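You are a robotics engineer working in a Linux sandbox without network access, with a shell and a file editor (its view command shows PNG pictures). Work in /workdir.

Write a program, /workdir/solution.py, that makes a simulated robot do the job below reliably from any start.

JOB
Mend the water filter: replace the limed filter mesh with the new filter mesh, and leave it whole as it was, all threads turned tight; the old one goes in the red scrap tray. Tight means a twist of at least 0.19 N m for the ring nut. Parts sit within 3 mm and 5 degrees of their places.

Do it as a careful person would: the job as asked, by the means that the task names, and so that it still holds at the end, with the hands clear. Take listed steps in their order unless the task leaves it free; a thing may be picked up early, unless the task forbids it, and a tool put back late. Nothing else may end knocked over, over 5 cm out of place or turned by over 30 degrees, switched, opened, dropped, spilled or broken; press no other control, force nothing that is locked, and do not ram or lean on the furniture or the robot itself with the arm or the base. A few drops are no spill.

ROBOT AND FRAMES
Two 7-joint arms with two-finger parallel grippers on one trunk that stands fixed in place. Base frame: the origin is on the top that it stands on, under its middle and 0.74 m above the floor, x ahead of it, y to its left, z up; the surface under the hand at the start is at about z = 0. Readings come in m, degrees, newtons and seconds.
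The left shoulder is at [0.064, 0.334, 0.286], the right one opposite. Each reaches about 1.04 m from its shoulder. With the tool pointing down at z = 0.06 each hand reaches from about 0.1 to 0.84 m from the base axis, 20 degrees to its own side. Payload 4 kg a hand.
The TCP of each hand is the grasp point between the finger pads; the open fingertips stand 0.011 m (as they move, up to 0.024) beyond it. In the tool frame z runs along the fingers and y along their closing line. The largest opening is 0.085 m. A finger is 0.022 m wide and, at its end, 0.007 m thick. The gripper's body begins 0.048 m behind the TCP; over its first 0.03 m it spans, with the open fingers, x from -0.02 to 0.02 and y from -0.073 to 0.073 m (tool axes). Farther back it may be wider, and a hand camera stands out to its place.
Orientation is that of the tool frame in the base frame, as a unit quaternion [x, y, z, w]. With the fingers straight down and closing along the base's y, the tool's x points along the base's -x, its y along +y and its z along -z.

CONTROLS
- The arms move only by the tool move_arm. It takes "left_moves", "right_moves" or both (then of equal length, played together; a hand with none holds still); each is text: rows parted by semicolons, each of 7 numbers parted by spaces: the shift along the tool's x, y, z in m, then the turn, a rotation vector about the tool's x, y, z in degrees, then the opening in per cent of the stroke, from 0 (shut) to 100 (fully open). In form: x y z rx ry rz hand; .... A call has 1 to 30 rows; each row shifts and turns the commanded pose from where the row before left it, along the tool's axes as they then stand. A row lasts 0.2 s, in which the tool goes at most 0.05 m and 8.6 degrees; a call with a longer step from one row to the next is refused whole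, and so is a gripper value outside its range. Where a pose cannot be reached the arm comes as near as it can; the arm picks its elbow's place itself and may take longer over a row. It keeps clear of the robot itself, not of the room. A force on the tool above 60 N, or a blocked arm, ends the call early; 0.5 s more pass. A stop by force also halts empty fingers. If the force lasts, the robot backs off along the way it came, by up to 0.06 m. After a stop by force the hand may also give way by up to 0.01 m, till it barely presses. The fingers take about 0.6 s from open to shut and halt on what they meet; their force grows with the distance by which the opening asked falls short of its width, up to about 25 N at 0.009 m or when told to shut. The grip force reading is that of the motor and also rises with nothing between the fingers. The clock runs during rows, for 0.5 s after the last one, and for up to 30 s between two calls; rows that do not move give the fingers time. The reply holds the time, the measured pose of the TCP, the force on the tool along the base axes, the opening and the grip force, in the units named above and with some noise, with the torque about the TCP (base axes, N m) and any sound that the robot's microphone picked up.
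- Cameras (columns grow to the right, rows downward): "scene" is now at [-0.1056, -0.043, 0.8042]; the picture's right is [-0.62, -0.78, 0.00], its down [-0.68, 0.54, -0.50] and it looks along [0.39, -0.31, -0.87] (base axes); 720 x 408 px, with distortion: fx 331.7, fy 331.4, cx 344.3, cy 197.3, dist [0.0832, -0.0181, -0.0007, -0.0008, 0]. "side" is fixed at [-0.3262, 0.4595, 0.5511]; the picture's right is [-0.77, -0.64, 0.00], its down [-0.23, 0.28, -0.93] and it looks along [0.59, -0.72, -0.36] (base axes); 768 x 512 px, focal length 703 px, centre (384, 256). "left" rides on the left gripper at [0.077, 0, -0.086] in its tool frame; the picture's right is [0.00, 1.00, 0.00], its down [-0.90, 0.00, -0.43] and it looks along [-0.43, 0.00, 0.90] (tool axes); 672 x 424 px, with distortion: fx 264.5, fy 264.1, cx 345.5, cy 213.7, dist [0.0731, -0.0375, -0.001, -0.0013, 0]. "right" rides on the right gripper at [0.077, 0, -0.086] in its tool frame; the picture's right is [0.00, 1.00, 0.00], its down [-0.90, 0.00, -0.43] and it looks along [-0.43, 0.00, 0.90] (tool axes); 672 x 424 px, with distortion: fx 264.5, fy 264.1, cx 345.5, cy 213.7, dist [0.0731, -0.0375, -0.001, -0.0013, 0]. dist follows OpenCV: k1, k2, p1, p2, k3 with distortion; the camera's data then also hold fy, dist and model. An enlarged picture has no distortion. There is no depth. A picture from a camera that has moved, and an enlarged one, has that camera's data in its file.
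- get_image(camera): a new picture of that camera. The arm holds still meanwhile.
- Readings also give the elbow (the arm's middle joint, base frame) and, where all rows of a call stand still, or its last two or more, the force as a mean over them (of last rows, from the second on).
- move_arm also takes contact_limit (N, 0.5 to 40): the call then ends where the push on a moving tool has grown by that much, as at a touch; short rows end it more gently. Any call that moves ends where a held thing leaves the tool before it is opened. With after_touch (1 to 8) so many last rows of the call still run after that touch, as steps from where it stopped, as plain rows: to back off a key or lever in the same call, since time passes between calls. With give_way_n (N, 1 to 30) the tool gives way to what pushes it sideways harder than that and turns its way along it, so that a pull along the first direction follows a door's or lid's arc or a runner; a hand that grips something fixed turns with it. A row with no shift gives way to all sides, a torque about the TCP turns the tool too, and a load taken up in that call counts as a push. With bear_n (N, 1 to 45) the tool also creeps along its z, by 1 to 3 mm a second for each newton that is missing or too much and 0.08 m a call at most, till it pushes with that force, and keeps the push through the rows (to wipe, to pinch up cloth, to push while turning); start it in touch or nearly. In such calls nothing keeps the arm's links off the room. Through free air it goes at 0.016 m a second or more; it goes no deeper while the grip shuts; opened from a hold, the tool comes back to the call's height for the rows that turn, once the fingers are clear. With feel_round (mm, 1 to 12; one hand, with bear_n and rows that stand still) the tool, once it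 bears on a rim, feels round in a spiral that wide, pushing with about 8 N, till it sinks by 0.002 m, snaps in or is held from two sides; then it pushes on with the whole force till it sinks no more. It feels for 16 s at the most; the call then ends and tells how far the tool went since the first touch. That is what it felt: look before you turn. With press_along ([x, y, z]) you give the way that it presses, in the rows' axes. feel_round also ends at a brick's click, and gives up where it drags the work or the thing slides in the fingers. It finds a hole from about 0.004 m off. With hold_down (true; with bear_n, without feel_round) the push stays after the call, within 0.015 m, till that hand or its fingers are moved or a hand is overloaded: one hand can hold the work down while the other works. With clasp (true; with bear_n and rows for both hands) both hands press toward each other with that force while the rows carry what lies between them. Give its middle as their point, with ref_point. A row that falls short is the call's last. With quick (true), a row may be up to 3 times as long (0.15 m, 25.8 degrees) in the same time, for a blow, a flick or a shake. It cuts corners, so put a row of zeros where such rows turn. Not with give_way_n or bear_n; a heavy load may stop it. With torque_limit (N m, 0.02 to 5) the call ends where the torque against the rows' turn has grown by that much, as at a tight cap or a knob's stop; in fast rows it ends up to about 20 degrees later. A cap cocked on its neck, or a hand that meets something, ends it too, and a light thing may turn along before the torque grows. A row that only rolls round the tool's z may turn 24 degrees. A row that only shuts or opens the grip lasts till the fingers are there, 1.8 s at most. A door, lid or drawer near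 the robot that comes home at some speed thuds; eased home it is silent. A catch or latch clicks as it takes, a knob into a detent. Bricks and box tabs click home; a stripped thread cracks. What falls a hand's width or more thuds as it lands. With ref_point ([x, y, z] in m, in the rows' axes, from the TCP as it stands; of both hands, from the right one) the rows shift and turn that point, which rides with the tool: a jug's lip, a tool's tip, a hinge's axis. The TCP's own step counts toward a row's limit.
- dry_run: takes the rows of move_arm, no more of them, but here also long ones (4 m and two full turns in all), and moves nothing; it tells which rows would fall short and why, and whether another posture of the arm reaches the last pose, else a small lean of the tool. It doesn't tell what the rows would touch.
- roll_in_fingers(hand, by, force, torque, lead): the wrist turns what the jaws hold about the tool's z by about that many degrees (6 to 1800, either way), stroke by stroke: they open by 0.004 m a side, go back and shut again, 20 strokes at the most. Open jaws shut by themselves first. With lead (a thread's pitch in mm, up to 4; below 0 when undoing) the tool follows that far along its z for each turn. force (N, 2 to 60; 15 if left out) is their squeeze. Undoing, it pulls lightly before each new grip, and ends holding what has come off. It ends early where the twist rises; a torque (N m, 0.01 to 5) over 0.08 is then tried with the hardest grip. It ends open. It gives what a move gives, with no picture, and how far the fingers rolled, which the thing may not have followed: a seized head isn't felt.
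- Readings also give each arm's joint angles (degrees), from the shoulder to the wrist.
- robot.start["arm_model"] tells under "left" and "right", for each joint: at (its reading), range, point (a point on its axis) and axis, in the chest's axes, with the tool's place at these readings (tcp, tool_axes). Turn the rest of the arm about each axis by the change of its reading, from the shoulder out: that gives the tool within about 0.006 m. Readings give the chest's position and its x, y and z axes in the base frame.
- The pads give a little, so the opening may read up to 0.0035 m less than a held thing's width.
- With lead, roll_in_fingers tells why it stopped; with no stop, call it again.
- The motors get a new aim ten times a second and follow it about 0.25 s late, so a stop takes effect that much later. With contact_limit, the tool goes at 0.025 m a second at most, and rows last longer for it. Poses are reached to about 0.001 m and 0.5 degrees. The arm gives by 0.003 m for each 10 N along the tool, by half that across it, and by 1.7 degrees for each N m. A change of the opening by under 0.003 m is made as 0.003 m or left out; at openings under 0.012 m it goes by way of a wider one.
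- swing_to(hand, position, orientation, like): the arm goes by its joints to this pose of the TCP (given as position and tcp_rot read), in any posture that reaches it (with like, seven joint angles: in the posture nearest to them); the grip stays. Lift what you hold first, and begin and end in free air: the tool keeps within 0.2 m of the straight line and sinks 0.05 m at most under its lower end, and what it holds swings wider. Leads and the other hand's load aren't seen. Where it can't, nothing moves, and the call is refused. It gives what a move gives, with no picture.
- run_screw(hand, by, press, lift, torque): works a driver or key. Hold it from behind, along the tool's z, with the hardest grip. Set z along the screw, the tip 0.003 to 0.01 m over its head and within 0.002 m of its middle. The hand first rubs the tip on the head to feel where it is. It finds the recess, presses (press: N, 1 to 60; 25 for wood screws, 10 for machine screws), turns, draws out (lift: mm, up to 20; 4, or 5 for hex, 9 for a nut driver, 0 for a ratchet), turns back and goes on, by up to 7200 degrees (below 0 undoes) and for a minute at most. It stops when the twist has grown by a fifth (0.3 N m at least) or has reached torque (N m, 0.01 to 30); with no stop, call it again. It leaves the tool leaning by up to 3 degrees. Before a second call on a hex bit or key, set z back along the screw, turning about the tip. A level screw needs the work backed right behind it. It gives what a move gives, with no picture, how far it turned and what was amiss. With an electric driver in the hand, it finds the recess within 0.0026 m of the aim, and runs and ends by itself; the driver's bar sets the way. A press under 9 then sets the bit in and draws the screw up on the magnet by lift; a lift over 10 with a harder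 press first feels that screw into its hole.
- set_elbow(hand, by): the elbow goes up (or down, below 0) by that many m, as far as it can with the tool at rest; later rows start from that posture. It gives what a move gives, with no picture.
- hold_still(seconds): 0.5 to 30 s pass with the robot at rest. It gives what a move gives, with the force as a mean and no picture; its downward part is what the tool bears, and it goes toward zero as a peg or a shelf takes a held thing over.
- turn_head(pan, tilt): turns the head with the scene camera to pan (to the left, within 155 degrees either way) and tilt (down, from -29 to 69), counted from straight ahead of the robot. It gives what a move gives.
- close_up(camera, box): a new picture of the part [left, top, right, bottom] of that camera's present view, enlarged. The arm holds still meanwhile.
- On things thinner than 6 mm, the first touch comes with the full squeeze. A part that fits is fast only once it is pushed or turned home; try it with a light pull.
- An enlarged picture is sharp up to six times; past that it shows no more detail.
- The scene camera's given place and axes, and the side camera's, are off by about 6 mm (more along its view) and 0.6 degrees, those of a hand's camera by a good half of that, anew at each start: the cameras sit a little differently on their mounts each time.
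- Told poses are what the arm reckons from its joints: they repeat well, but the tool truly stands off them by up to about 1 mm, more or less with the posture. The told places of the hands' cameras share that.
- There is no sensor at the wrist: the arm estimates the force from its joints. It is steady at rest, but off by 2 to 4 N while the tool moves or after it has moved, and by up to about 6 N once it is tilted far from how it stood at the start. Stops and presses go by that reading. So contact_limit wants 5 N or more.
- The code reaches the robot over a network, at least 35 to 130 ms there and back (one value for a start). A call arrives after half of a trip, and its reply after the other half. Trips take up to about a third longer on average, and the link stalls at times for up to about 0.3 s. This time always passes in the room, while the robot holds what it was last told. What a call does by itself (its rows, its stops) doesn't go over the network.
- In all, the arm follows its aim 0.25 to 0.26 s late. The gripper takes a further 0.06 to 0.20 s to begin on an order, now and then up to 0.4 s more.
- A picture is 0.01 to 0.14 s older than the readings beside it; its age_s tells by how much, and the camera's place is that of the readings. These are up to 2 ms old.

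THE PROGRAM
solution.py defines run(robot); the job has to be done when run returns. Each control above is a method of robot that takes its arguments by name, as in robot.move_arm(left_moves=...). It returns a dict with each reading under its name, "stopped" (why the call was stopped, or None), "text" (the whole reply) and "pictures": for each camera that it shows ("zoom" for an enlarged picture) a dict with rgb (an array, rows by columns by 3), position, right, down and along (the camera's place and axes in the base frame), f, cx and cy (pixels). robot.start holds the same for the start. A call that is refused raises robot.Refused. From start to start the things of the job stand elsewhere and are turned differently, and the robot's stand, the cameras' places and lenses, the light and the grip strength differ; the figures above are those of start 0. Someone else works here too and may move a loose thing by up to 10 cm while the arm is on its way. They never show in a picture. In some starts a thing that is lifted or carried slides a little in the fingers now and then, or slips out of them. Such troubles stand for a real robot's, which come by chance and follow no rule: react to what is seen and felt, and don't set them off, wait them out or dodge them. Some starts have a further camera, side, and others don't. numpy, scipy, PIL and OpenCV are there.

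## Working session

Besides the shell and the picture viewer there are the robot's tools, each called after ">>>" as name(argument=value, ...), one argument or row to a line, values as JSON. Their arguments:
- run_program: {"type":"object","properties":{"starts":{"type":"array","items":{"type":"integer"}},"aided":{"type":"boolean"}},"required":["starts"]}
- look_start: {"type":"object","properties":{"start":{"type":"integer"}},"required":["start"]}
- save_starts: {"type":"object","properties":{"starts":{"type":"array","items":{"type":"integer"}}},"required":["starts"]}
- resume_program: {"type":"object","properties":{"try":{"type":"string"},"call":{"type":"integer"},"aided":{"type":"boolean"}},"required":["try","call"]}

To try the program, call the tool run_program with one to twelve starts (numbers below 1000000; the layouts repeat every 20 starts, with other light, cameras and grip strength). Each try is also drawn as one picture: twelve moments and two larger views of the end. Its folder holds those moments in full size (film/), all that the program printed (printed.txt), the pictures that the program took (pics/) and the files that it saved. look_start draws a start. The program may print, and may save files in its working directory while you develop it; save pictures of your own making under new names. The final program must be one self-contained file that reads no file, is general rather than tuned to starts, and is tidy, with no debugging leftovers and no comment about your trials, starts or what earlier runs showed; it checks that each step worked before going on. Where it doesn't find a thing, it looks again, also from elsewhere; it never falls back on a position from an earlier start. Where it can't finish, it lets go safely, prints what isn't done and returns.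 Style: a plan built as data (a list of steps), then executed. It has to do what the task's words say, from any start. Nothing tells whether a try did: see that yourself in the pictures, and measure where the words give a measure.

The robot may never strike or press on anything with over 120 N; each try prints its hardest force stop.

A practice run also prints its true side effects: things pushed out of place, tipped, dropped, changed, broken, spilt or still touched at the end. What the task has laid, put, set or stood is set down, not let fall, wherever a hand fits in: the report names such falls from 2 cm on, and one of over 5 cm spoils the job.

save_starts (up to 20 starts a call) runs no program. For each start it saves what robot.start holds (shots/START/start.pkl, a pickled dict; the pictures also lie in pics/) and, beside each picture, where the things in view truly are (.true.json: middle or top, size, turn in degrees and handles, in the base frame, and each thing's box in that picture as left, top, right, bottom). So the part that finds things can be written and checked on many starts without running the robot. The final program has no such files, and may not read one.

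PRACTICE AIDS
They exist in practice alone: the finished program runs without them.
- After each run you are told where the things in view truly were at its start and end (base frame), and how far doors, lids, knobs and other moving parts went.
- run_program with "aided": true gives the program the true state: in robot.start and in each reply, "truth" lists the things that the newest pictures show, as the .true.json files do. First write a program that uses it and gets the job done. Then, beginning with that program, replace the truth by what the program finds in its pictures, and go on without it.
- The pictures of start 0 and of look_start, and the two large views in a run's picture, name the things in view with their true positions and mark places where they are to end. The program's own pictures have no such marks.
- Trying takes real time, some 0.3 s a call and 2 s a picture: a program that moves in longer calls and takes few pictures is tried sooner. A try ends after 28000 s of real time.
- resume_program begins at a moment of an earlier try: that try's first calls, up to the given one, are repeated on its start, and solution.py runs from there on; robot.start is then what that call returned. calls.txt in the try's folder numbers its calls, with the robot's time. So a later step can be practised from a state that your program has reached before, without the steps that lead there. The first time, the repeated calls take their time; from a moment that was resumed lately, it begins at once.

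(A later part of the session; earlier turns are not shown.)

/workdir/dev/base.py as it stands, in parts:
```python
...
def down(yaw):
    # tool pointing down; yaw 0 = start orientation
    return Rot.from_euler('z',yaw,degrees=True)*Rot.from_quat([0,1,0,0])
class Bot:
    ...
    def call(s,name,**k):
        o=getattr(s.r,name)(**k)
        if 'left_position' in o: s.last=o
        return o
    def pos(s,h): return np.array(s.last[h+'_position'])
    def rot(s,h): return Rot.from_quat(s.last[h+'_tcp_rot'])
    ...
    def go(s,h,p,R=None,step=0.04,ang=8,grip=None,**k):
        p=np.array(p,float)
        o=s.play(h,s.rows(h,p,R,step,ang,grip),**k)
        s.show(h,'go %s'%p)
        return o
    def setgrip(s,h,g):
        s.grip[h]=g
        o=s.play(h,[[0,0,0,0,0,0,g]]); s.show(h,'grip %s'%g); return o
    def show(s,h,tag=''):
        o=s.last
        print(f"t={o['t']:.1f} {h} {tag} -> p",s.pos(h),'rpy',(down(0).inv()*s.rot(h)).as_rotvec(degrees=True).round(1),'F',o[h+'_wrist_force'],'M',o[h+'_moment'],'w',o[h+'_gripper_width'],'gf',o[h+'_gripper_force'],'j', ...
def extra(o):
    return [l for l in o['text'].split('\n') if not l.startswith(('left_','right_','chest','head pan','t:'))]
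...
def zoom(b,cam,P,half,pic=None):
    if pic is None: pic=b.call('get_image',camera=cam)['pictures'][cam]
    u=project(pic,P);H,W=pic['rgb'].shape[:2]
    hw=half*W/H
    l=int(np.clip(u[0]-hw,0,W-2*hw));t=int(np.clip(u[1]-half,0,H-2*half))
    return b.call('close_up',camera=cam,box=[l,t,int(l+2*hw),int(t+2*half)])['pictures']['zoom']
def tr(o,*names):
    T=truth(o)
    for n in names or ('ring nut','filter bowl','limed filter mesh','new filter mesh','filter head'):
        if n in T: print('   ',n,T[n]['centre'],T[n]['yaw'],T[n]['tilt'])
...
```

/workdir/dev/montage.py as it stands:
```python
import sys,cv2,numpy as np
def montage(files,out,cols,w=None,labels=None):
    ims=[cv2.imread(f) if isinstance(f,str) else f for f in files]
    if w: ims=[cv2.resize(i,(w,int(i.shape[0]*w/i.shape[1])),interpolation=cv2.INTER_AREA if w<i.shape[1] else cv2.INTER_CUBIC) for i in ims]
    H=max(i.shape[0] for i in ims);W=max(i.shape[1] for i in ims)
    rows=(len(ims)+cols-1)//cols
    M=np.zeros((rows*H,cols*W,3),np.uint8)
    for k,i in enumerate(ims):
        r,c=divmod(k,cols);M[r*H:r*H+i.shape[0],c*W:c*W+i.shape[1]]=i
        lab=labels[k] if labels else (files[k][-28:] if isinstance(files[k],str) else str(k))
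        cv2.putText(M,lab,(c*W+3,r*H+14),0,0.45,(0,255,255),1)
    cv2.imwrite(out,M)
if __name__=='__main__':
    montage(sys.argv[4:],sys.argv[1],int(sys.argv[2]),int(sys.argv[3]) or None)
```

>>> run_program(
  starts=[1],
  aided=true,
)

```text
start 1: the program ran to its end; ended at 77 s after 19 calls; force stops 0; side effects: none; picture: runs/004_start1/film.png
truly, at the start (base frame, m): new filter mesh middle [0.243, 0.177, 0.027], turned -146.0 degrees; filter bowl middle [0.215, -0.1, 0.079], turned -90.0 degrees; ring nut middle [0.215, -0.1, 0.052], turned -90.0 degrees; limed filter mesh middle [0.215, -0.1, 0.07], turned -90.0 degrees; red scrap tray top [0.23, -0.29, 0.004], turned -90.0 degrees; leaflet middle [0.576, 0.14, 0.133], turned -108.0 degrees; filter head middle [0.215, -0.1, 0.032], turned -90.0 degrees; scrap tray middle [0.23, -0.29, 0.018], turned -90.0 degrees
truly, at the end (base frame, m): new filter mesh middle [0.243, 0.177, 0.027], turned -146.0 degrees; filter bowl middle [0.215, -0.1, 0.079], turned -90.0 degrees; ring nut middle [0.215, -0.1, 0.058], turned -90.0 degrees; limed filter mesh middle [0.215, -0.1, 0.07], turned -90.0 degrees; red scrap tray top [0.23, -0.29, 0.004], turned -90.0 degrees; filter head middle [0.215, -0.1, 0.032], turned -90.0 degrees; scrap tray middle [0.23, -0.29, 0.018], turned -90.0 degrees; leaflet middle [0.576, 0.14, 0.133], turned -108.0 degrees
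]
t=5.4 left go [ 0.215 -0.1    0.15 ] -> p [ 0.2141 -0.1009  0.1497] rpy [ 0.3  0.4 89.8] F [-0.9, -1.3, 0.6] M [0.26, -0.09, -0.01] w 0.0851 gf 0.1 j [34.4, 45.2, -61.1, 96.2, 42.6, 65.3, 162.5]
t=6.9 left  -> p [ 0.2144 -0.1     0.1503] rpy [ 0.3  0.4 89.8] F [0.3, -1.0, 0.3] M [0.28, 0.18, -0.08] w 0.0851 gf 0.0 j [34.2, 45.0, -61.1, 96.4, 42.5, 65.2, 162.4]
t=8.5 left go [ 0.215 -0.1    0.069] -> p [ 0.2148 -0.1001  0.0681] rpy [-0.1  0.1 89.7] F [-0.2, 0.3, 1.2] M [-0.05, -0.04, 0.06] w 0.0724 gf 0.1 j [37.7, 51.5, -54.4, 101.2, 50.5, 55.6, 156.4]
t=10.1 left  -> p [ 0.2149 -0.1     0.0684] rpy [-0.1  0.1 89.7] F [-0.2, 0.4, 1.0] M [-0.07, -0.03, 0.07] w 0.0724 gf 0.0 j [37.7, 51.4, -54.5, 101.3, 50.5, 55.6, 156.4]
t=11.7 left grip 0 -> p [ 0.2147 -0.1     0.0686] rpy [ 0.   0.1 89.7] F [0.2, 0.9, 0.1] M [-0.1, 0.01, 0.09] w 0.0581 gf 34.7 j [37.6, 51.4, -54.5, 101.3, 50.4, 55.6, 156.4]
["left joints allow a turn about the tool's z of: [30.0, -360.0]"]
t=13.3 left  -> p [ 0.2147 -0.1     0.0686] rpy [ 0.   0.1 89.7] F [0.3, 1.0, 0.0] M [-0.1, 0.03, 0.08] w 0.0581 gf 34.9 j [37.6, 51.4, -54.5, 101.3, 50.4, 55.6, 156.4]
t=48.6 left  -> p [ 0.2145 -0.1006  0.0723] rpy [  0.3   0.  -89.7] F [0.3, -0.7, -1.7] M [0.17, 0.0, -0.07] w 0.0717 gf 0.0 j [61.6, 38.0, -12.8, 102.4, 12.0, 40.8, 9.4]
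['fingers rolled: -360.0', 'strokes: 4']
    ring nut [0.215, -0.1, 0.055] -90.0 0
    filter bowl [0.214, -0.1, 0.079] -90.0 0
    limed filter mesh [0.214, -0.1, 0.07] -90.0 0
    new filter mesh [0.243, 0.177, 0.027] -146.0 0
    filter head [0.215, -0.1, 0.032] -90.0 0
    ring nut [0.215, -0.1, 0.055] -90.0 0
    filter bowl [0.214, -0.1, 0.079] -90.0 0
    limed filter mesh [0.214, -0.1, 0.07] -90.0 0
    new filter mesh [0.243, 0.177, 0.027] -146.0 0
    filter head [0.215, -0.1, 0.032] -90.0 0
t=77.0 left  -> p [ 0.2153 -0.0993  0.0759] rpy [ 0.1  0.3 90.3] F [-0.1, -0.4, -0.4] M [0.17, 0.03, -0.15] w 0.0717 gf 0.1 j [92.0, 39.9, 33.9, 103.3, -30.0, 46.1, -132.6]
['fingers rolled: -360.0', 'strokes: 3']
    ring nut [0.215, -0.1, 0.058] -90.0 0
    filter bowl [0.215, -0.1, 0.079] -90.0 0
    limed filter mesh [0.215, -0.1, 0.07] -90.0 0
    new filter mesh [0.243, 0.177, 0.027] -146.0 0
    filter head [0.215, -0.1, 0.032] -90.0 0
    ring nut [0.215, -0.1, 0.058] -90.0 0
    filter bowl [0.215, -0.1, 0.079] -90.0 0
    limed filter mesh [0.215, -0.1, 0.07] -90.0 0
    new filter mesh [0.243, 0.177, 0.027] -146.0 0
    filter head [0.215, -0.1, 0.032] -90.0 0
```

```bash
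cd /workdir; cat > dev/e3.py <<'E'
def run(robot):
    b=Bot(robot);h='left'
    c=np.array([.215,-.1,.052])
    o=b.call('roll_in_fingers',hand=h,by=-720,force=25,lead=-3.0);b.show(h);print(extra(o));tr(o)
    zoom(b,'side',c+[0,0,.03],60);tr(b.call('get_image',camera=h))
    b.setgrip(h,90)
    p=b.pos(h)
    b.go(h,[c[0],c[1],0.15],b.rot(h))
    zoom(b,'side',c+[0,0,.03],60);tr(b.call('get_image',camera=h))
    R=down(0)
    b.go(h,[c[0],c[1],0.15],R)
    b.go(h,[c[0],c[1],0.1],R,step=0.02,grip=70)
    b.setgrip(h,0)
    b.call('get_image',camera=h)
    b.go(h,[c[0],c[1],0.11],R,step=0.002)
    zoom(b,'side',c+[0,0,.03],60);tr(b.call('get_image',camera=h))
    b.go(h,[c[0],c[1],0.18],R,step=0.01)
    zoom(b,'side',c+[0,0,.05],80);tr(b.call('get_image',camera=h))
    zoom(b,h,c,50)
    zoom(b,'side',c,40)
E
cat dev/base.py dev/e3.py > solution.py
```

```text
(no output)
```

>>> resume_program(
  try="runs/004_start1",
  call=19,
  aided=true,
)

```text
start 1: the program ran to its end; ended at 110 s after 25 calls; force stops 0; side effects: none; picture: runs/005_start1/film.png
truly, at the start (base frame, m): new filter mesh middle [0.243, 0.177, 0.027], turned -146.0 degrees; filter bowl middle [0.215, -0.1, 0.079], turned -90.0 degrees; ring nut middle [0.215, -0.1, 0.052], turned -90.0 degrees; limed filter mesh middle [0.215, -0.1, 0.07], turned -90.0 degrees; red scrap tray top [0.23, -0.29, 0.004], turned -90.0 degrees; leaflet middle [0.576, 0.14, 0.133], turned -108.0 degrees; filter head middle [0.215, -0.1, 0.032], turned -90.0 degrees; scrap tray middle [0.23, -0.29, 0.018], turned -90.0 degrees
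truly, at the end (base frame, m): new filter mesh middle [0.243, 0.177, 0.027], turned -146.0 degrees; filter bowl middle [0.215, -0.1, 0.079], turned -90.0 degrees; ring nut middle [0.215, -0.1, 0.058], turned 130.0 degrees; limed filter mesh middle [0.215, -0.099, 0.07], turned -90.0 degrees; red scrap tray top [0.23, -0.29, 0.004], turned -90.0 degrees; filter head middle [0.215, -0.1, 0.032], turned -90.0 degrees; scrap tray middle [0.23, -0.29, 0.018], turned -90.0 degrees; leaflet middle [0.576, 0.14, 0.133], turned -108.0 degrees
t [0.215, -0.099, 0.064] 130.0 0
    filter bowl [0.215, -0.1, 0.079] -90.0 0
    limed filter mesh [0.215, -0.099, 0.07] -90.0 0
    new filter mesh [0.243, 0.177, 0.027] -146.0 0
    filter head [0.215, -0.1, 0.032] -90.0 0
    ring nut [0.215, -0.099, 0.064] 130.0 0
    filter bowl [0.215, -0.1, 0.079] -90.0 0
    limed filter mesh [0.215, -0.099, 0.07] -90.0 0
    new filter mesh [0.243, 0.177, 0.027] -146.0 0
    filter head [0.215, -0.1, 0.032] -90.0 0
t=98.3 left grip 90 -> p [ 0.2161 -0.1001  0.0828] rpy [ 0.4  0.1 50.2] F [-0.4, -0.4, 0.0] M [0.11, 0.11, -0.15] w 0.0766 gf 0.0 j [99.3, 42.7, 46.5, 103.4, -39.5, 51.4, -164.1]
t=99.2 left go [ 0.215 -0.1    0.15 ] -> p [ 0.2149 -0.1002  0.1504] rpy [ 0.5  0.  50.3] F [-0.7, -0.6, -3.1] M [0.05, -0.03, 0.05] w 0.0766 gf 0.1 j [104.7, 38.2, 55.3, 99.7, -35.9, 61.3, -166.7]
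    ring nut [0.215, -0.1, 0.058] 130.0 0
    filter bowl [0.215, -0.1, 0.079] -90.0 0
    limed filter mesh [0.215, -0.099, 0.07] -90.0 0
    new filter mesh [0.243, 0.177, 0.027] -146.0 0
    filter head [0.215, -0.1, 0.032] -90.0 0
t=100.7 left go [ 0.215 -0.1    0.15 ] -> p [ 0.2146 -0.0997  0.15  ] rpy [ 0.2  0.  32.8] F [1.1, 0.9, 0.9] M [0.02, 0.12, -0.13] w 0.0766 gf 0.1 j [110.8, 45.2, 69.6, 99.8, -45.8, 68.6, -175.4]
t=102.0 left go [ 0.215 -0.1    0.1  ] -> p [ 0.2147 -0.1006  0.1499] rpy [ 0.2  0.  32.8] F [0.9, 0.1, 0.8] M [0.16, 0.04, -0.16] w 0.0595 gf 0.0 j [110.7, 45.2, 69.4, 99.6, -45.8, 68.7, -175.5]
t=103.3 left grip 0 -> p [ 0.2147 -0.1005  0.1498] rpy [ 0.2  0.  32.8] F [1.0, 0.1, 0.6] M [0.16, 0.04, -0.16] w 0.0 gf 25.9 j [110.7, 45.2, 69.4, 99.6, -45.8, 68.7, -175.5]
t=108.0 left go [ 0.215 -0.1    0.11 ] -> p [ 0.2147 -0.1005  0.1499] rpy [ 0.2  0.  32.8] F [1.0, 0.3, 1.0] M [0.13, 0.05, -0.16] w 0.0 gf 25.9 j [110.7, 45.2, 69.4, 99.6, -45.8, 68.7, -175.5]
    ring nut [0.215, -0.1, 0.058] 130.0 0
    filter bowl [0.215, -0.1, 0.079] -90.0 0
    limed filter mesh [0.215, -0.099, 0.07] -90.0 0
    new filter mesh [0.243, 0.177, 0.027] -146.0 0
    filter head [0.215, -0.1, 0.032] -90.0 0
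t=109.0 left go [ 0.215 -0.1    0.18 ] -> p [ 0.2147 -0.1005  0.1499] rpy [ 0.2  0.  32.8] F [0.8, 0.1, 0.8] M [0.17, 0.02, -0.17] w 0.0 gf 26.1 j [110.7, 45.2, 69.4, 99.6, -45.8, 68.7, -175.5]
    ring nut [0.215, -0.1, 0.058] 130.0 0
    filter bowl [0.215, -0.1, 0.079] -90.0 0
    limed filter mesh [0.215, -0.099, 0.07] -90.0 0
    new filter mesh [0.243, 0.177, 0.027] -146.0 0
    filter head [0.215, -0.1, 0.032] -90.0 0
```

```bash
cd /workdir; cat runs/005_start1/printed.txt | head -5; ls runs/005_start1/pics; cat runs/005_start1/calls.txt | tail -30
```

```text
t=97.0 left  -> p [ 0.2161 -0.1002  0.0829] rpy [ 0.5  0.1 50.2] F [-0.1, -0.2, -0.1] M [0.06, 0.14, -0.16] w 0.0581 gf 35.1 j [99.3, 42.7, 46.5, 103.4, -39.5, 51.4, -164.1]
['fingers rolled: -220.0', 'strokes: 2', 'stopped: it has come off its thread and is still held']
    ring nut [0.215, -0.099, 0.064] 130.0 0
    filter bowl [0.215, -0.1, 0.079] -90.0 0
    limed filter mesh [0.215, -0.099, 0.07] -90.0 0
024_left.json
024_left.png
027_side.json
027_side.png
028_zoom.json
028_zoom.png
029_left.json
029_left.png
032_side.json
032_side.png
033_zoom.json
033_zoom.png
034_left.json
034_left.png
039_left.json
039_left.png
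041_side.json
041_side.png
042_zoom.json
042_zoom.png
043_left.json
043_left.png
046_side.json
046_side.png
047_zoom.json
047_zoom.png
048_left.json
048_left.png
049_left.json
049_left.png
050_zoom.json
050_zoom.png
051_side.json
051_side.png
052_zoom.json
052_zoom.png
15 48.8 s get_image
16 77.0 s roll_in_fingers
17 77.1 s get_image
18 77.2 s close_up
19 77.3 s get_image
20 97.0 s roll_in_fingers
21 97.1 s get_image
22 97.2 s close_up
23 97.3 s get_image
24 98.3 s move_arm
25 99.2 s move_arm
26 99.3 s get_image
27 99.4 s close_up
28 99.5 s get_image
29 100.7 s move_arm
30 102.0 s move_arm
31 103.3 s move_arm
32 103.4 s get_image
33 108.0 s move_arm
34 108.1 s get_image
35 108.2 s close_up
36 108.2 s get_image
37 109.0 s move_arm
38 109.1 s get_image
39 109.2 s close_up
40 109.2 s get_image
41 109.3 s get_image
42 109.4 s close_up
43 109.5 s get_image
44 109.5 s close_up
```

```bash
cd /workdir; cat > dev/e3.py <<'E'
def run(robot):
    b=Bot(robot);h='left'
    c=np.array([.215,-.1,.052])
    R=down(-150)
    b.go(h,[c[0],c[1],0.15],R)
    R=down(-230)
    b.go(h,[c[0],c[1],0.15],R)
    b.go(h,[c[0],c[1],0.1],R,step=0.02,grip=70)
    b.setgrip(h,0)
    b.call('get_image',camera=h)
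    b.go(h,[c[0],c[1],0.11],R,step=0.002)
    zoom(b,'side',c+[0,0,.03],60);tr(b.call('get_image',camera=h))
    b.go(h,[c[0],c[1],0.18],R,step=0.01)
    zoom(b,'side',c+[0,0,.05],80);tr(b.call('get_image',camera=h))
    zoom(b,h,c,50)
    zoom(b,'side',c,40)
    b.go(h,[c[0]+.12,c[1]-.05,0.18],R,step=0.02)
    b.go(h,[c[0]+.12,c[1]-.05,0.07],R,step=0.02)
    zoom(b,'side',b.pos(h)-[0,0,.02],60);tr(b.call('get_image',camera=h))
    o=b.go(h,[c[0]+.12,c[1]-.05,0.04],R,step=0.002,contact_limit=5);print(extra(o))
    zoom(b,'side',b.pos(h)-[0,0,.02],60);tr(b.call('get_image',camera=h))
    b.setgrip(h,70)
    b.go(h,[c[0]+.12,c[1]-.05,0.16],R,step=0.02)
    tr(b.call('get_image',camera=h))
    b.go(h,[c[0],c[1],0.16],R,step=0.02)
    zoom(b,h,c+[0,0,.02],60)
    b.go(h,[c[0],c[1],0.095],R,step=0.02,grip=55)
    b.setgrip(h,0)
    b.call('get_image',camera=h)
    for k in range(6):
        b.go(h,b.pos(h)+[0,0,.003],R,step=0.001);tr(b.last,'limed filter mesh','filter head')
    b.go(h,[c[0],c[1],0.16],R,step=0.01)
    zoom(b,h,c,40)
    zoom(b,'side',c+[0,0,.04],70)
    zoom(b,'scene',c,36)
E
cat dev/base.py dev/e3.py > solution.py
```

```text
(no output)
```

>>> resume_program(
  try="runs/005_start1",
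  call=25,
  aided=true,
)

```text
start 1: the program ran to its end; ended at 136 s after 48 calls; force stops 0; side effects: wj wf head was pushed out of place; picture: runs/006_start1/film.png
truly, at the start (base frame, m): new filter mesh middle [0.243, 0.177, 0.027], turned -146.0 degrees; filter bowl middle [0.215, -0.1, 0.079], turned -90.0 degrees; ring nut middle [0.215, -0.1, 0.052], turned -90.0 degrees; limed filter mesh middle [0.215, -0.1, 0.07], turned -90.0 degrees; red scrap tray top [0.23, -0.29, 0.004], turned -90.0 degrees; leaflet middle [0.576, 0.14, 0.133], turned -108.0 degrees; filter head middle [0.215, -0.1, 0.032], turned -90.0 degrees; scrap tray middle [0.23, -0.29, 0.018], turned -90.0 degrees
truly, at the end (base frame, m): new filter mesh middle [0.243, 0.177, 0.027], turned -146.0 degrees; filter bowl middle [0.337, -0.152, 0.071], turned -90.0 degrees; ring nut middle [0.337, -0.152, 0.05], turned 130.0 degrees; limed filter mesh middle [0.337, -0.151, 0.062], turned -90.0 degrees; red scrap tray top [0.23, -0.29, 0.004], turned -90.0 degrees; filter head middle [0.337, -0.152, 0.024], turned -90.0 degrees; scrap tray middle [0.23, -0.29, 0.018], turned -90.0 degrees; leaflet middle [0.576, 0.14, 0.133], turned -108.0 degrees
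   0.3 -129.9] F [-2.4, 0.7, 0.8] M [0.03, -0.43, 0.04] w 0.0595 gf 0.0 j [73.9, 28.7, 5.6, 97.6, -3.3, 53.7, -17.1]
t=124.3 left go [ 0.215 -0.1    0.095] -> p [ 0.2155 -0.0998  0.0942] rpy [  -0.3   -0.1 -130.1] F [1.4, -0.1, 0.5] M [0.16, 0.36, 0.0] w 0.0469 gf 0.0 j [74.2, 34.8, 6.4, 101.6, -5.3, 44.1, -15.2]
t=126.0 left grip 0 -> p [ 0.2154 -0.0996  0.0943] rpy [  -0.1    0.  -130.1] F [1.3, -0.1, 0.5] M [0.16, 0.36, 0.0] w 0.0 gf 26.4 j [74.2, 34.8, 6.4, 101.6, -5.3, 44.0, -15.2]
t=127.4 left go [ 0.2154 -0.0996  0.0973] -> p [ 0.2156 -0.0999  0.0981] rpy [  -0.1    0.  -130.1] F [-1.3, 0.0, 1.0] M [-0.01, 0.09, -0.02] w 0.0 gf 26.8 j [74.3, 34.4, 6.4, 101.4, -5.2, 44.5, -15.3]
    limed filter mesh [0.337, -0.151, 0.062] -90.0 0
    filter head [0.337, -0.152, 0.024] -90.0 0
t=128.8 left go [ 0.2156 -0.0999  0.1011] -> p [ 0.2155 -0.0999  0.101 ] rpy [   0.4   -0.4 -130.1] F [-0.2, -2.1, 0.0] M [0.34, 0.25, 0.04] w 0.0 gf 26.9 j [74.8, 34.1, 6.8, 101.4, -4.8, 44.8, -15.9]
    limed filter mesh [0.337, -0.151, 0.062] -90.0 0
    filter head [0.337, -0.152, 0.024] -90.0 0
t=130.1 left go [ 0.2155 -0.0999  0.104 ] -> p [ 0.2152 -0.1     0.1041] rpy [  -0.3   -0.1 -130.1] F [0.2, -0.3, 0.7] M [0.08, 0.31, 0.09] w 0.0 gf 26.6 j [74.3, 33.9, 6.5, 101.0, -5.1, 45.6, -15.4]
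    limed filter mesh [0.337, -0.151, 0.062] -90.0 0
    filter head [0.337, -0.152, 0.024] -90.0 0
t=131.5 left go [ 0.2152 -0.1     0.1071] -> p [ 0.2154 -0.0999  0.1076] rpy [  -0.     0.4 -130.1] F [-1.5, -0.4, -0.4] M [0.01, 0.09, 0.03] w 0.0 gf 26.7 j [74.1, 33.3, 6.4, 101.3, -5.2, 45.4, -15.2]
    limed filter mesh [0.337, -0.151, 0.062] -90.0 0
    filter head [0.337, -0.152, 0.024] -90.0 0
t=132.9 left go [ 0.2154 -0.0999  0.1106] -> p [ 0.2154 -0.0999  0.1106] rpy [  -0.3   -0.1 -129.9] F [-0.8, 0.1, -0.6] M [-0.1, 0.01, 0.03] w 0.0 gf 26.7 j [74.4, 33.3, 6.5, 100.6, -5.0, 46.6, -15.5]
    limed filter mesh [0.337, -0.151, 0.062] -90.0 0
    filter head [0.337, -0.152, 0.024] -90.0 0
t=134.3 left go [ 0.2154 -0.0999  0.1136] -> p [ 0.2153 -0.0999  0.1136] rpy [   0.3   -0.4 -130.1] F [-1.4, -0.7, -0.6] M [0.07, -0.12, 0.02] w 0.0 gf 26.4 j [74.9, 32.9, 6.8, 100.6, -4.5, 46.8, -16.2]
    limed filter mesh [0.337, -0.151, 0.062] -90.0 0
    filter head [0.337, -0.152, 0.024] -90.0 0
t=135.8 left go [ 0.215 -0.1    0.16 ] -> p [ 0.2146 -0.1     0.1606] rpy [  -0.1    0.  -129.6] F [-0.2, 0.0, -0.2] M [0.08, -0.12, -0.12] w 0.0 gf 26.4 j [74.5, 28.7, 6.6, 97.3, -4.0, 54.2, -16.0]
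```

```bash
cd /workdir; head -40 runs/006_start1/printed.txt | cut -c1-220; cd runs/006_start1/pics; python3 ../../../dev/montage.py /workdir/view/a.png 3 600 ../../005_start1/pics/028_zoom.png $(ls *zoom.png | head -5) $(ls *zoom.png | tail -3)
```

```text
t=102.5 left go [ 0.215 -0.1    0.15 ] -> p [ 0.2148 -0.1004  0.1506] rpy [  0.2   0.3 150. ] F [-0.8, 0.0, 0.4] M [0.14, -0.09, -0.12] w 0.0766 gf 0.0 j [88.5, 31.3, 27.7, 98.3, -17.2, 54.9, -84.2]
t=105.3 left go [ 0.215 -0.1    0.15 ] -> p [ 0.215  -0.0999  0.1494] rpy [   0.1   -0.1 -130.5] F [0.1, 0.5, -1.0] M [0.13, 0.29, 0.0] w 0.0766 gf 0.0 j [74.9, 29.6, 6.9, 98.3, -4.0, 52.3, -16.8]
t=106.6 left go [ 0.215 -0.1    0.1  ] -> p [ 0.2148 -0.1001  0.0991] rpy [   0.3   -0.3 -129.9] F [-0.8, -1.2, 1.3] M [0.2, -0.17, 0.0] w 0.0595 gf 0.1 j [74.8, 34.3, 6.8, 101.5, -5.1, 44.6, -15.5]
t=107.8 left grip 0 -> p [ 0.2146 -0.1002  0.0994] rpy [  -0.1    0.  -129.9] F [0.5, -0.8, 1.1] M [0.0, 0.08, -0.05] w 0.0357 gf 34.7 j [74.4, 34.3, 6.5, 101.4, -5.4, 44.8, -15.1]
t=109.6 left go [ 0.215 -0.1    0.11 ] -> p [ 0.2152 -0.0996  0.1094] rpy [  -0.3    0.  -129.9] F [0.3, 0.7, -2.2] M [-0.06, 0.12, -0.11] w 0.0357 gf 34.7 j [74.3, 33.3, 6.6, 100.9, -5.2, 46.3, -15.2]
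    ring nut [0.215, -0.1, 0.062] 130.0 0
    filter bowl [0.215, -0.099, 0.089] -90.0 0
    limed filter mesh [0.215, -0.1, 0.074] -90.0 0
    new filter mesh [0.243, 0.177, 0.027] -146.0 0
    filter head [0.215, -0.1, 0.035] -90.0 0
t=112.0 left go [ 0.215 -0.1    0.18 ] -> p [ 0.2146 -0.0999  0.1808] rpy [   0.6    0.3 -129.8] F [-1.5, 0.1, -3.1] M [-0.08, -0.02, -0.14] w 0.0357 gf 34.9 j [75.0, 26.8, 6.9, 96.2, -3.5, 56.7, -16.8]
    ring nut [0.215, -0.101, 0.133] 130.0 1
    filter bowl [0.215, -0.1, 0.16] -90.0 1
    limed filter mesh [0.215, -0.1, 0.145] -90.0 1
    new filter mesh [0.243, 0.177, 0.027] -146.0 0
    filter head [0.216, -0.101, 0.107] -90.0 1
t=114.5 left go [ 0.335 -0.15   0.18 ] -> p [ 0.3349 -0.1501  0.1799] rpy [  -0.     0.1 -129.9] F [-1.3, 1.4, -3.8] M [-0.35, -0.11, 0.05] w 0.0357 gf 34.9 j [64.5, 38.8, 8.1, 74.7, -5.6, 66.8, -5.9]
t=116.3 left go [ 0.335 -0.15   0.07 ] -> p [ 0.3357 -0.1507  0.0909] rpy [   0.6    0.4 -129.9] F [-4.7, 11.3, 34.4] M [-0.09, 0.14, -0.1] w 0.036 gf 35.4 j [63.9, 44.7, 6.8, 81.3, -6.0, 53.8, -5.5]
    ring nut [0.336, -0.15, 0.05] 130.0 0
    filter bowl [0.336, -0.15, 0.071] -90.0 0
    limed filter mesh [0.336, -0.15, 0.062] -90.0 0
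    new filter mesh [0.243, 0.177, 0.027] -146.0 0
    filter head [0.336, -0.15, 0.023] -90.0 0
STOP stopped in row 4 (left hand): the force on the tool changed by as much as was asked; the commanded pose now lies on the row's line, as far along as the tool got
t=117.9 left go [ 0.335 -0.15   0.04 ] -> p [ 0.3374 -0.1537  0.0882] rpy [   0.9    0.4 -129.9] F [-2.1, 0.4, 0.8] M [-0.08, -0.23, 0.1] w 0.0357 gf 34.8 j [63.8, 45.2, 6.7, 80.9, -5.9, 53.5, -5.6]
["left joints allow a turn about the tool's z of: [220.0, -200.0]", "stopped in row 4 (left hand): the force on the tool changed by as much as was asked; the commanded pose now lies on the row's line, as far along as the
    ring nut [0.337, -0.152, 0.05] 130.0 0
    filter bowl [0.337, -0.152, 0.077] -90.0 0
    limed filter mesh [0.337, -0.151, 0.062] -90.0 0
    new filter mesh [0.243, 0.177, 0.027] -146.0 0
    filter head [0.337, -0.152, 0.024] -90.0 0
t=119.3 left grip 70 -> p [ 0.3373 -0.1532  0.0874] rpy [   0.9    0.4 -129.9] F [-1.7, 0.2, 0.7] M [-0.05, -0.16, 0.1] w 0.0595 gf 0.0 j [63.8, 45.3, 6.7, 80.9, -5.9, 53.4, -5.6]
t=120.7 left go [ 0.335 -0.15   0.16 ] -> p [ 0.3352 -0.1498  0.1607] rpy [  -0.     0.1 -129.9] F [-0.9, -0.8, -0.9] M [0.26, 0.09, -0.22] w 0.0595 gf 0.1 j [63.7, 39.9, 6.8, 76.4, -4.9, 63.9, -6.4]
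    ring nut [0.337, -0.152, 0.05] 130.0 0
    filter bowl [0.337, -0.152, 0.071] -90.0 0
    limed filter mesh [0.337, -0.151, 0.062] -90.0 0
    new filter mesh [0.243, 0.177, 0.027] -146.0 0
    filter head [0.337, -0.152, 0.024] -90.0 0
t=122.8 left go [ 0.215 -0.1    0.16 ] -> p [ 0.2142 -0.0999  0.1596] rpy [   0.1    0.3 -129.9] F [-2.4, 0.7, 0.8] M [0.03, -0.43, 0.04] w 0.0595 gf 0.0 j [73.9, 28.7, 5.6, 97.6, -3.3, 53.7, -17.1]
t=124.3 left go [ 0.215 -0.1    0.095] -> p [ 0.2155 -0.0998  0.0942] rpy [  -0.3   -0.1 -130.1] F [1.4, -0.1, 0.5] M [0.16, 0.36, 0.0] w 0.0469 gf 0.0 j [74.2, 34.8, 6.4, 101.6, -5.3, 44.1, -15.2]
```

View /workdir/view/a.png

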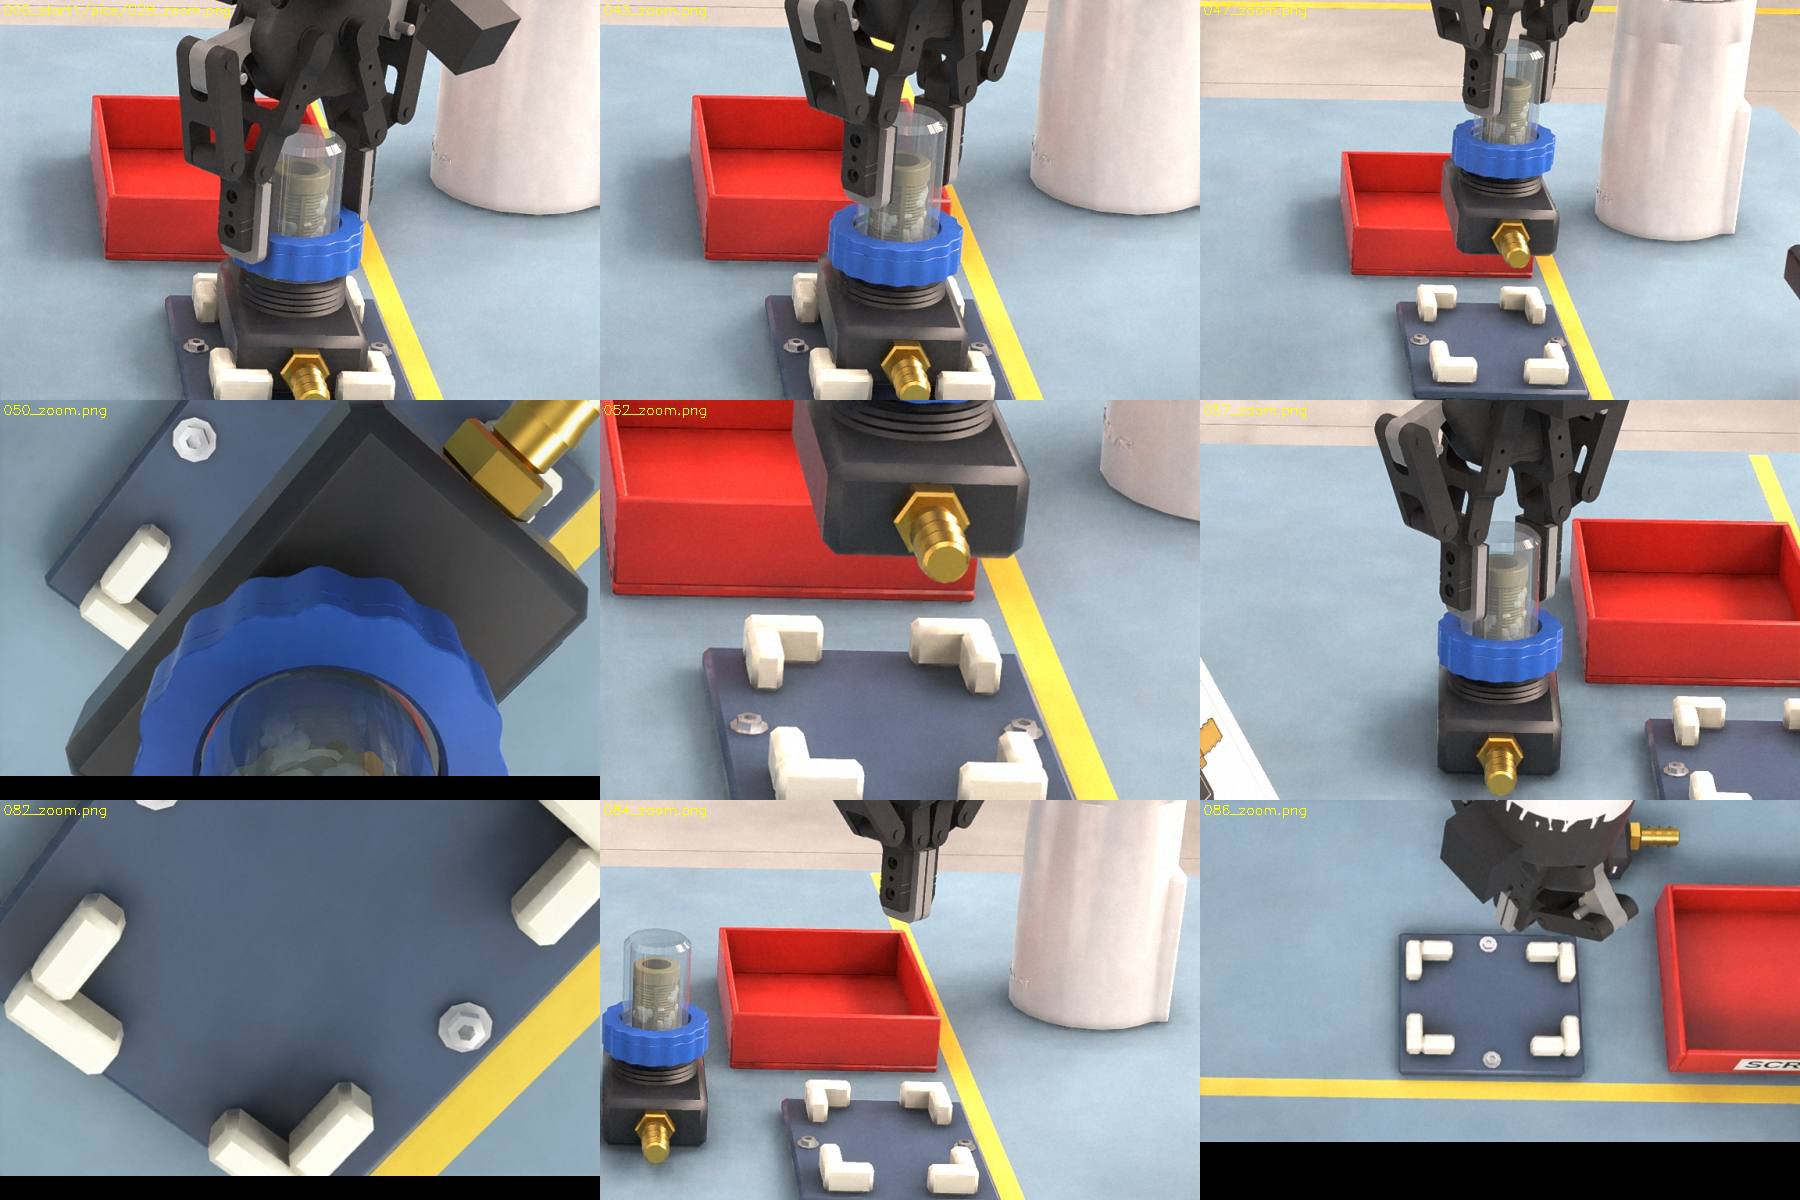

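```bash
cd /workdir; cat > dev/e3.py <<'E'
def run(robot):
    b=Bot(robot);h='left';b.grip[h]=0
    c=np.array([.215,-.1,.052])
    R=b.rot(h)
    b.go(h,[c[0],c[1],0.155],R,step=0.005)
    tr(b.call('get_image',camera=h))
    R=down(-150)
    b.go(h,[c[0],c[1],0.155],R)
    R=down(-230)
    b.go(h,[c[0]+.12,c[1]-.05,0.155],R,step=0.02)
    b.go(h,[c[0]+.12,c[1]-.05,0.04],R,step=0.02)
    tr(b.call('get_image',camera=h))
    o=b.go(h,[c[0]+.12,c[1]-.05,0.02],R,step=0.002,contact_limit=5);print(extra(o))
    zoom(b,'side',b.pos(h)-[0,0,.02],60);tr(b.call('get_image',camera=h))
    b.setgrip(h,90)
    b.go(h,[c[0]+.12,c[1]-.05,0.16],R,step=0.02)
    b.go(h,[c[0],c[1],0.16],R,step=0.02)
    zoom(b,h,c+[0,0,.02],60)
    zoom(b,'side',c+[0,0,.02],50)
    b.go(h,[c[0],c[1],0.1],R,step=0.02,grip=70)
    b.setgrip(h,0)
    b.call('get_image',camera=h)
    b.go(h,[c[0],c[1],0.11],R,step=0.002)
    tr(b.call('get_image',camera=h))
    b.go(h,[c[0],c[1],0.18],R,step=0.01)
    zoom(b,'side',c+[0,0,.05],80);tr(b.call('get_image',camera=h))
    b.go(h,[c[0]+.12,c[1]+.06,0.18],R,step=0.02)
    b.go(h,[c[0]+.12,c[1]+.06,0.065],R,step=0.02)
    zoom(b,h,b.pos(h)-[0,0,.03],90)
    o=b.go(h,[c[0]+.12,c[1]+.06,0.045],R,step=0.002,contact_limit=5);print(extra(o))
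    zoom(b,'side',b.pos(h)-[0,0,.02],60);tr(b.call('get_image',camera=h))
    b.setgrip(h,70)
    b.go(h,[c[0]+.12,c[1]+.06,0.12],R,step=0.02)
    zoom(b,h,[c[0]+.12,c[1]+.06,0.03],60)
    b.go(h,[c[0],c[1],0.16],R,step=0.02)
    zoom(b,h,c+[0,0,.02],60)
    b.go(h,[c[0],c[1],0.095],R,step=0.02,grip=55)
    b.setgrip(h,0)
    b.call('get_image',camera=h)
    for k in range(4):
        b.go(h,b.pos(h)+[0,0,.003],R,step=0.001);tr(b.last,'limed filter mesh','filter head')
    b.go(h,[c[0],c[1],0.16],R,step=0.01)
    zoom(b,h,c,40)
    zoom(b,'side',c+[0,0,.04],70)
    zoom(b,'side',c,43)
E
cat dev/base.py dev/e3.py > solution.py
```

```text
(no output)
```

>>> resume_program(
  try="runs/005_start1",
  call=20,
  aided=true,
)

```text
start 1: the program ran to its end; ended at 145 s after 55 calls; force stops 0; side effects: wj wf limed is still touched; picture: runs/007_start1/film.png
truly, at the start (base frame, m): new filter mesh middle [0.243, 0.177, 0.027], turned -146.0 degrees; filter bowl middle [0.215, -0.1, 0.079], turned -90.0 degrees; ring nut middle [0.215, -0.1, 0.052], turned -90.0 degrees; limed filter mesh middle [0.215, -0.1, 0.07], turned -90.0 degrees; red scrap tray top [0.23, -0.29, 0.004], turned -90.0 degrees; leaflet middle [0.576, 0.14, 0.133], turned -108.0 degrees; filter head middle [0.215, -0.1, 0.032], turned -90.0 degrees; scrap tray middle [0.23, -0.29, 0.018], turned -90.0 degrees
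truly, at the end (base frame, m): new filter mesh middle [0.243, 0.177, 0.027], turned -146.0 degrees; filter bowl middle [0.335, -0.04, 0.033], turned -90.0 degrees; ring nut middle [0.335, -0.15, 0.009], turned -50.0 degrees; limed filter mesh middle [0.216, -0.1, 0.136], turned -90.0 degrees; red scrap tray top [0.23, -0.29, 0.004], turned -90.0 degrees; filter head middle [0.215, -0.1, 0.032], turned -90.0 degrees; scrap tray middle [0.23, -0.29, 0.018], turned -90.0 degrees; leaflet middle [0.576, 0.14, 0.133], turned -108.0 degrees
er mesh [0.215, -0.099, 0.07] -90.0 0
    new filter mesh [0.243, 0.177, 0.027] -146.0 0
    filter head [0.215, -0.1, 0.032] -90.0 0
t=130.8 left grip 70 -> p [ 0.3347 -0.0401  0.0537] rpy [   0.1   -0.  -130. ] F [0.1, 1.4, 1.3] M [-0.19, 0.12, 0.01] w 0.0598 gf 0.1 j [57.5, 39.4, 6.5, 102.8, -6.7, 38.1, 2.8]
t=132.2 left go [ 0.335 -0.04   0.12 ] -> p [ 0.3357 -0.0402  0.1206] rpy [  -0.     0.1 -130. ] F [-0.8, -0.3, -1.5] M [-0.14, -0.19, -0.04] w 0.0598 gf 0.1 j [57.9, 32.6, 7.1, 99.5, -5.2, 48.1, 1.6]
t=134.5 left go [ 0.215 -0.1    0.16 ] -> p [ 0.2145 -0.0988  0.1603] rpy [  -0.3    0.1 -129.7] F [-1.8, 1.2, 0.1] M [-0.1, -0.11, -0.08] w 0.0598 gf 0.1 j [73.9, 28.6, 5.8, 97.6, -3.7, 54.0, -16.2]
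t=136.0 left go [ 0.215 -0.1    0.095] -> p [ 0.215  -0.1001  0.0947] rpy [  -0.3    0.1 -129.7] F [-0.6, 0.2, 2.7] M [-0.1, -0.13, -0.13] w 0.0469 gf 0.0 j [73.1, 34.7, 4.8, 101.6, -4.4, 43.9, -15.6]
t=137.2 left grip 0 -> p [ 0.2148 -0.1001  0.0947] rpy [  -0.    -0.1 -130.2] F [2.2, 0.2, -0.2] M [0.02, 0.47, -0.15] w 0.0248 gf 34.9 j [73.6, 34.7, 5.2, 101.7, -4.2, 43.8, -16.5]
t=138.7 left go [ 0.2148 -0.1001  0.0977] -> p [ 0.2146 -0.1003  0.0978] rpy [   0.1   -0.  -129.7] F [0.2, 0.3, -2.9] M [-0.02, 0.22, -0.14] w 0.0248 gf 35.0 j [73.6, 34.4, 5.1, 101.6, -4.0, 44.2, -16.2]
    limed filter mesh [0.215, -0.1, 0.074] -90.0 0
    filter head [0.215, -0.1, 0.032] -90.0 0
t=140.1 left go [ 0.2146 -0.1003  0.1008] -> p [ 0.2149 -0.1003  0.1012] rpy [  -0.6    0.1 -130.2] F [0.1, -0.4, -0.8] M [0.07, 0.12, 0.05] w 0.0248 gf 34.7 j [73.8, 34.1, 6.1, 101.2, -5.4, 45.1, -15.2]
    limed filter mesh [0.215, -0.1, 0.077] -90.0 1
    filter head [0.215, -0.1, 0.032] -90.0 0
t=141.4 left go [ 0.2149 -0.1003  0.1042] -> p [ 0.2147 -0.1004  0.1046] rpy [   0.1   -0.  -130.2] F [-0.2, -0.8, 0.5] M [0.34, -0.02, 0.11] w 0.0248 gf 35.1 j [74.4, 33.7, 6.4, 101.2, -4.9, 45.3, -15.9]
    limed filter mesh [0.215, -0.1, 0.081] -90.0 0
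    filter head [0.215, -0.1, 0.032] -90.0 0
t=142.8 left go [ 0.2147 -0.1004  0.1076] -> p [ 0.2146 -0.1003  0.107 ] rpy [   0.1   -0.1 -129.7] F [-0.2, -0.8, -0.8] M [0.22, -0.01, 0.06] w 0.0248 gf 34.9 j [74.4, 33.5, 6.3, 101.1, -4.7, 45.7, -15.5]
    limed filter mesh [0.215, -0.1, 0.083] -90.0 0
    filter head [0.215, -0.1, 0.032] -90.0 0
t=144.6 left go [ 0.215 -0.1    0.16 ] -> p [ 0.2151 -0.1     0.1606] rpy [   0.1   -0.  -129.7] F [0.9, 1.2, 0.0] M [-0.24, 0.11, 0.03] w 0.0248 gf 35.0 j [74.4, 28.7, 6.4, 97.5, -3.7, 54.0, -16.3]
```

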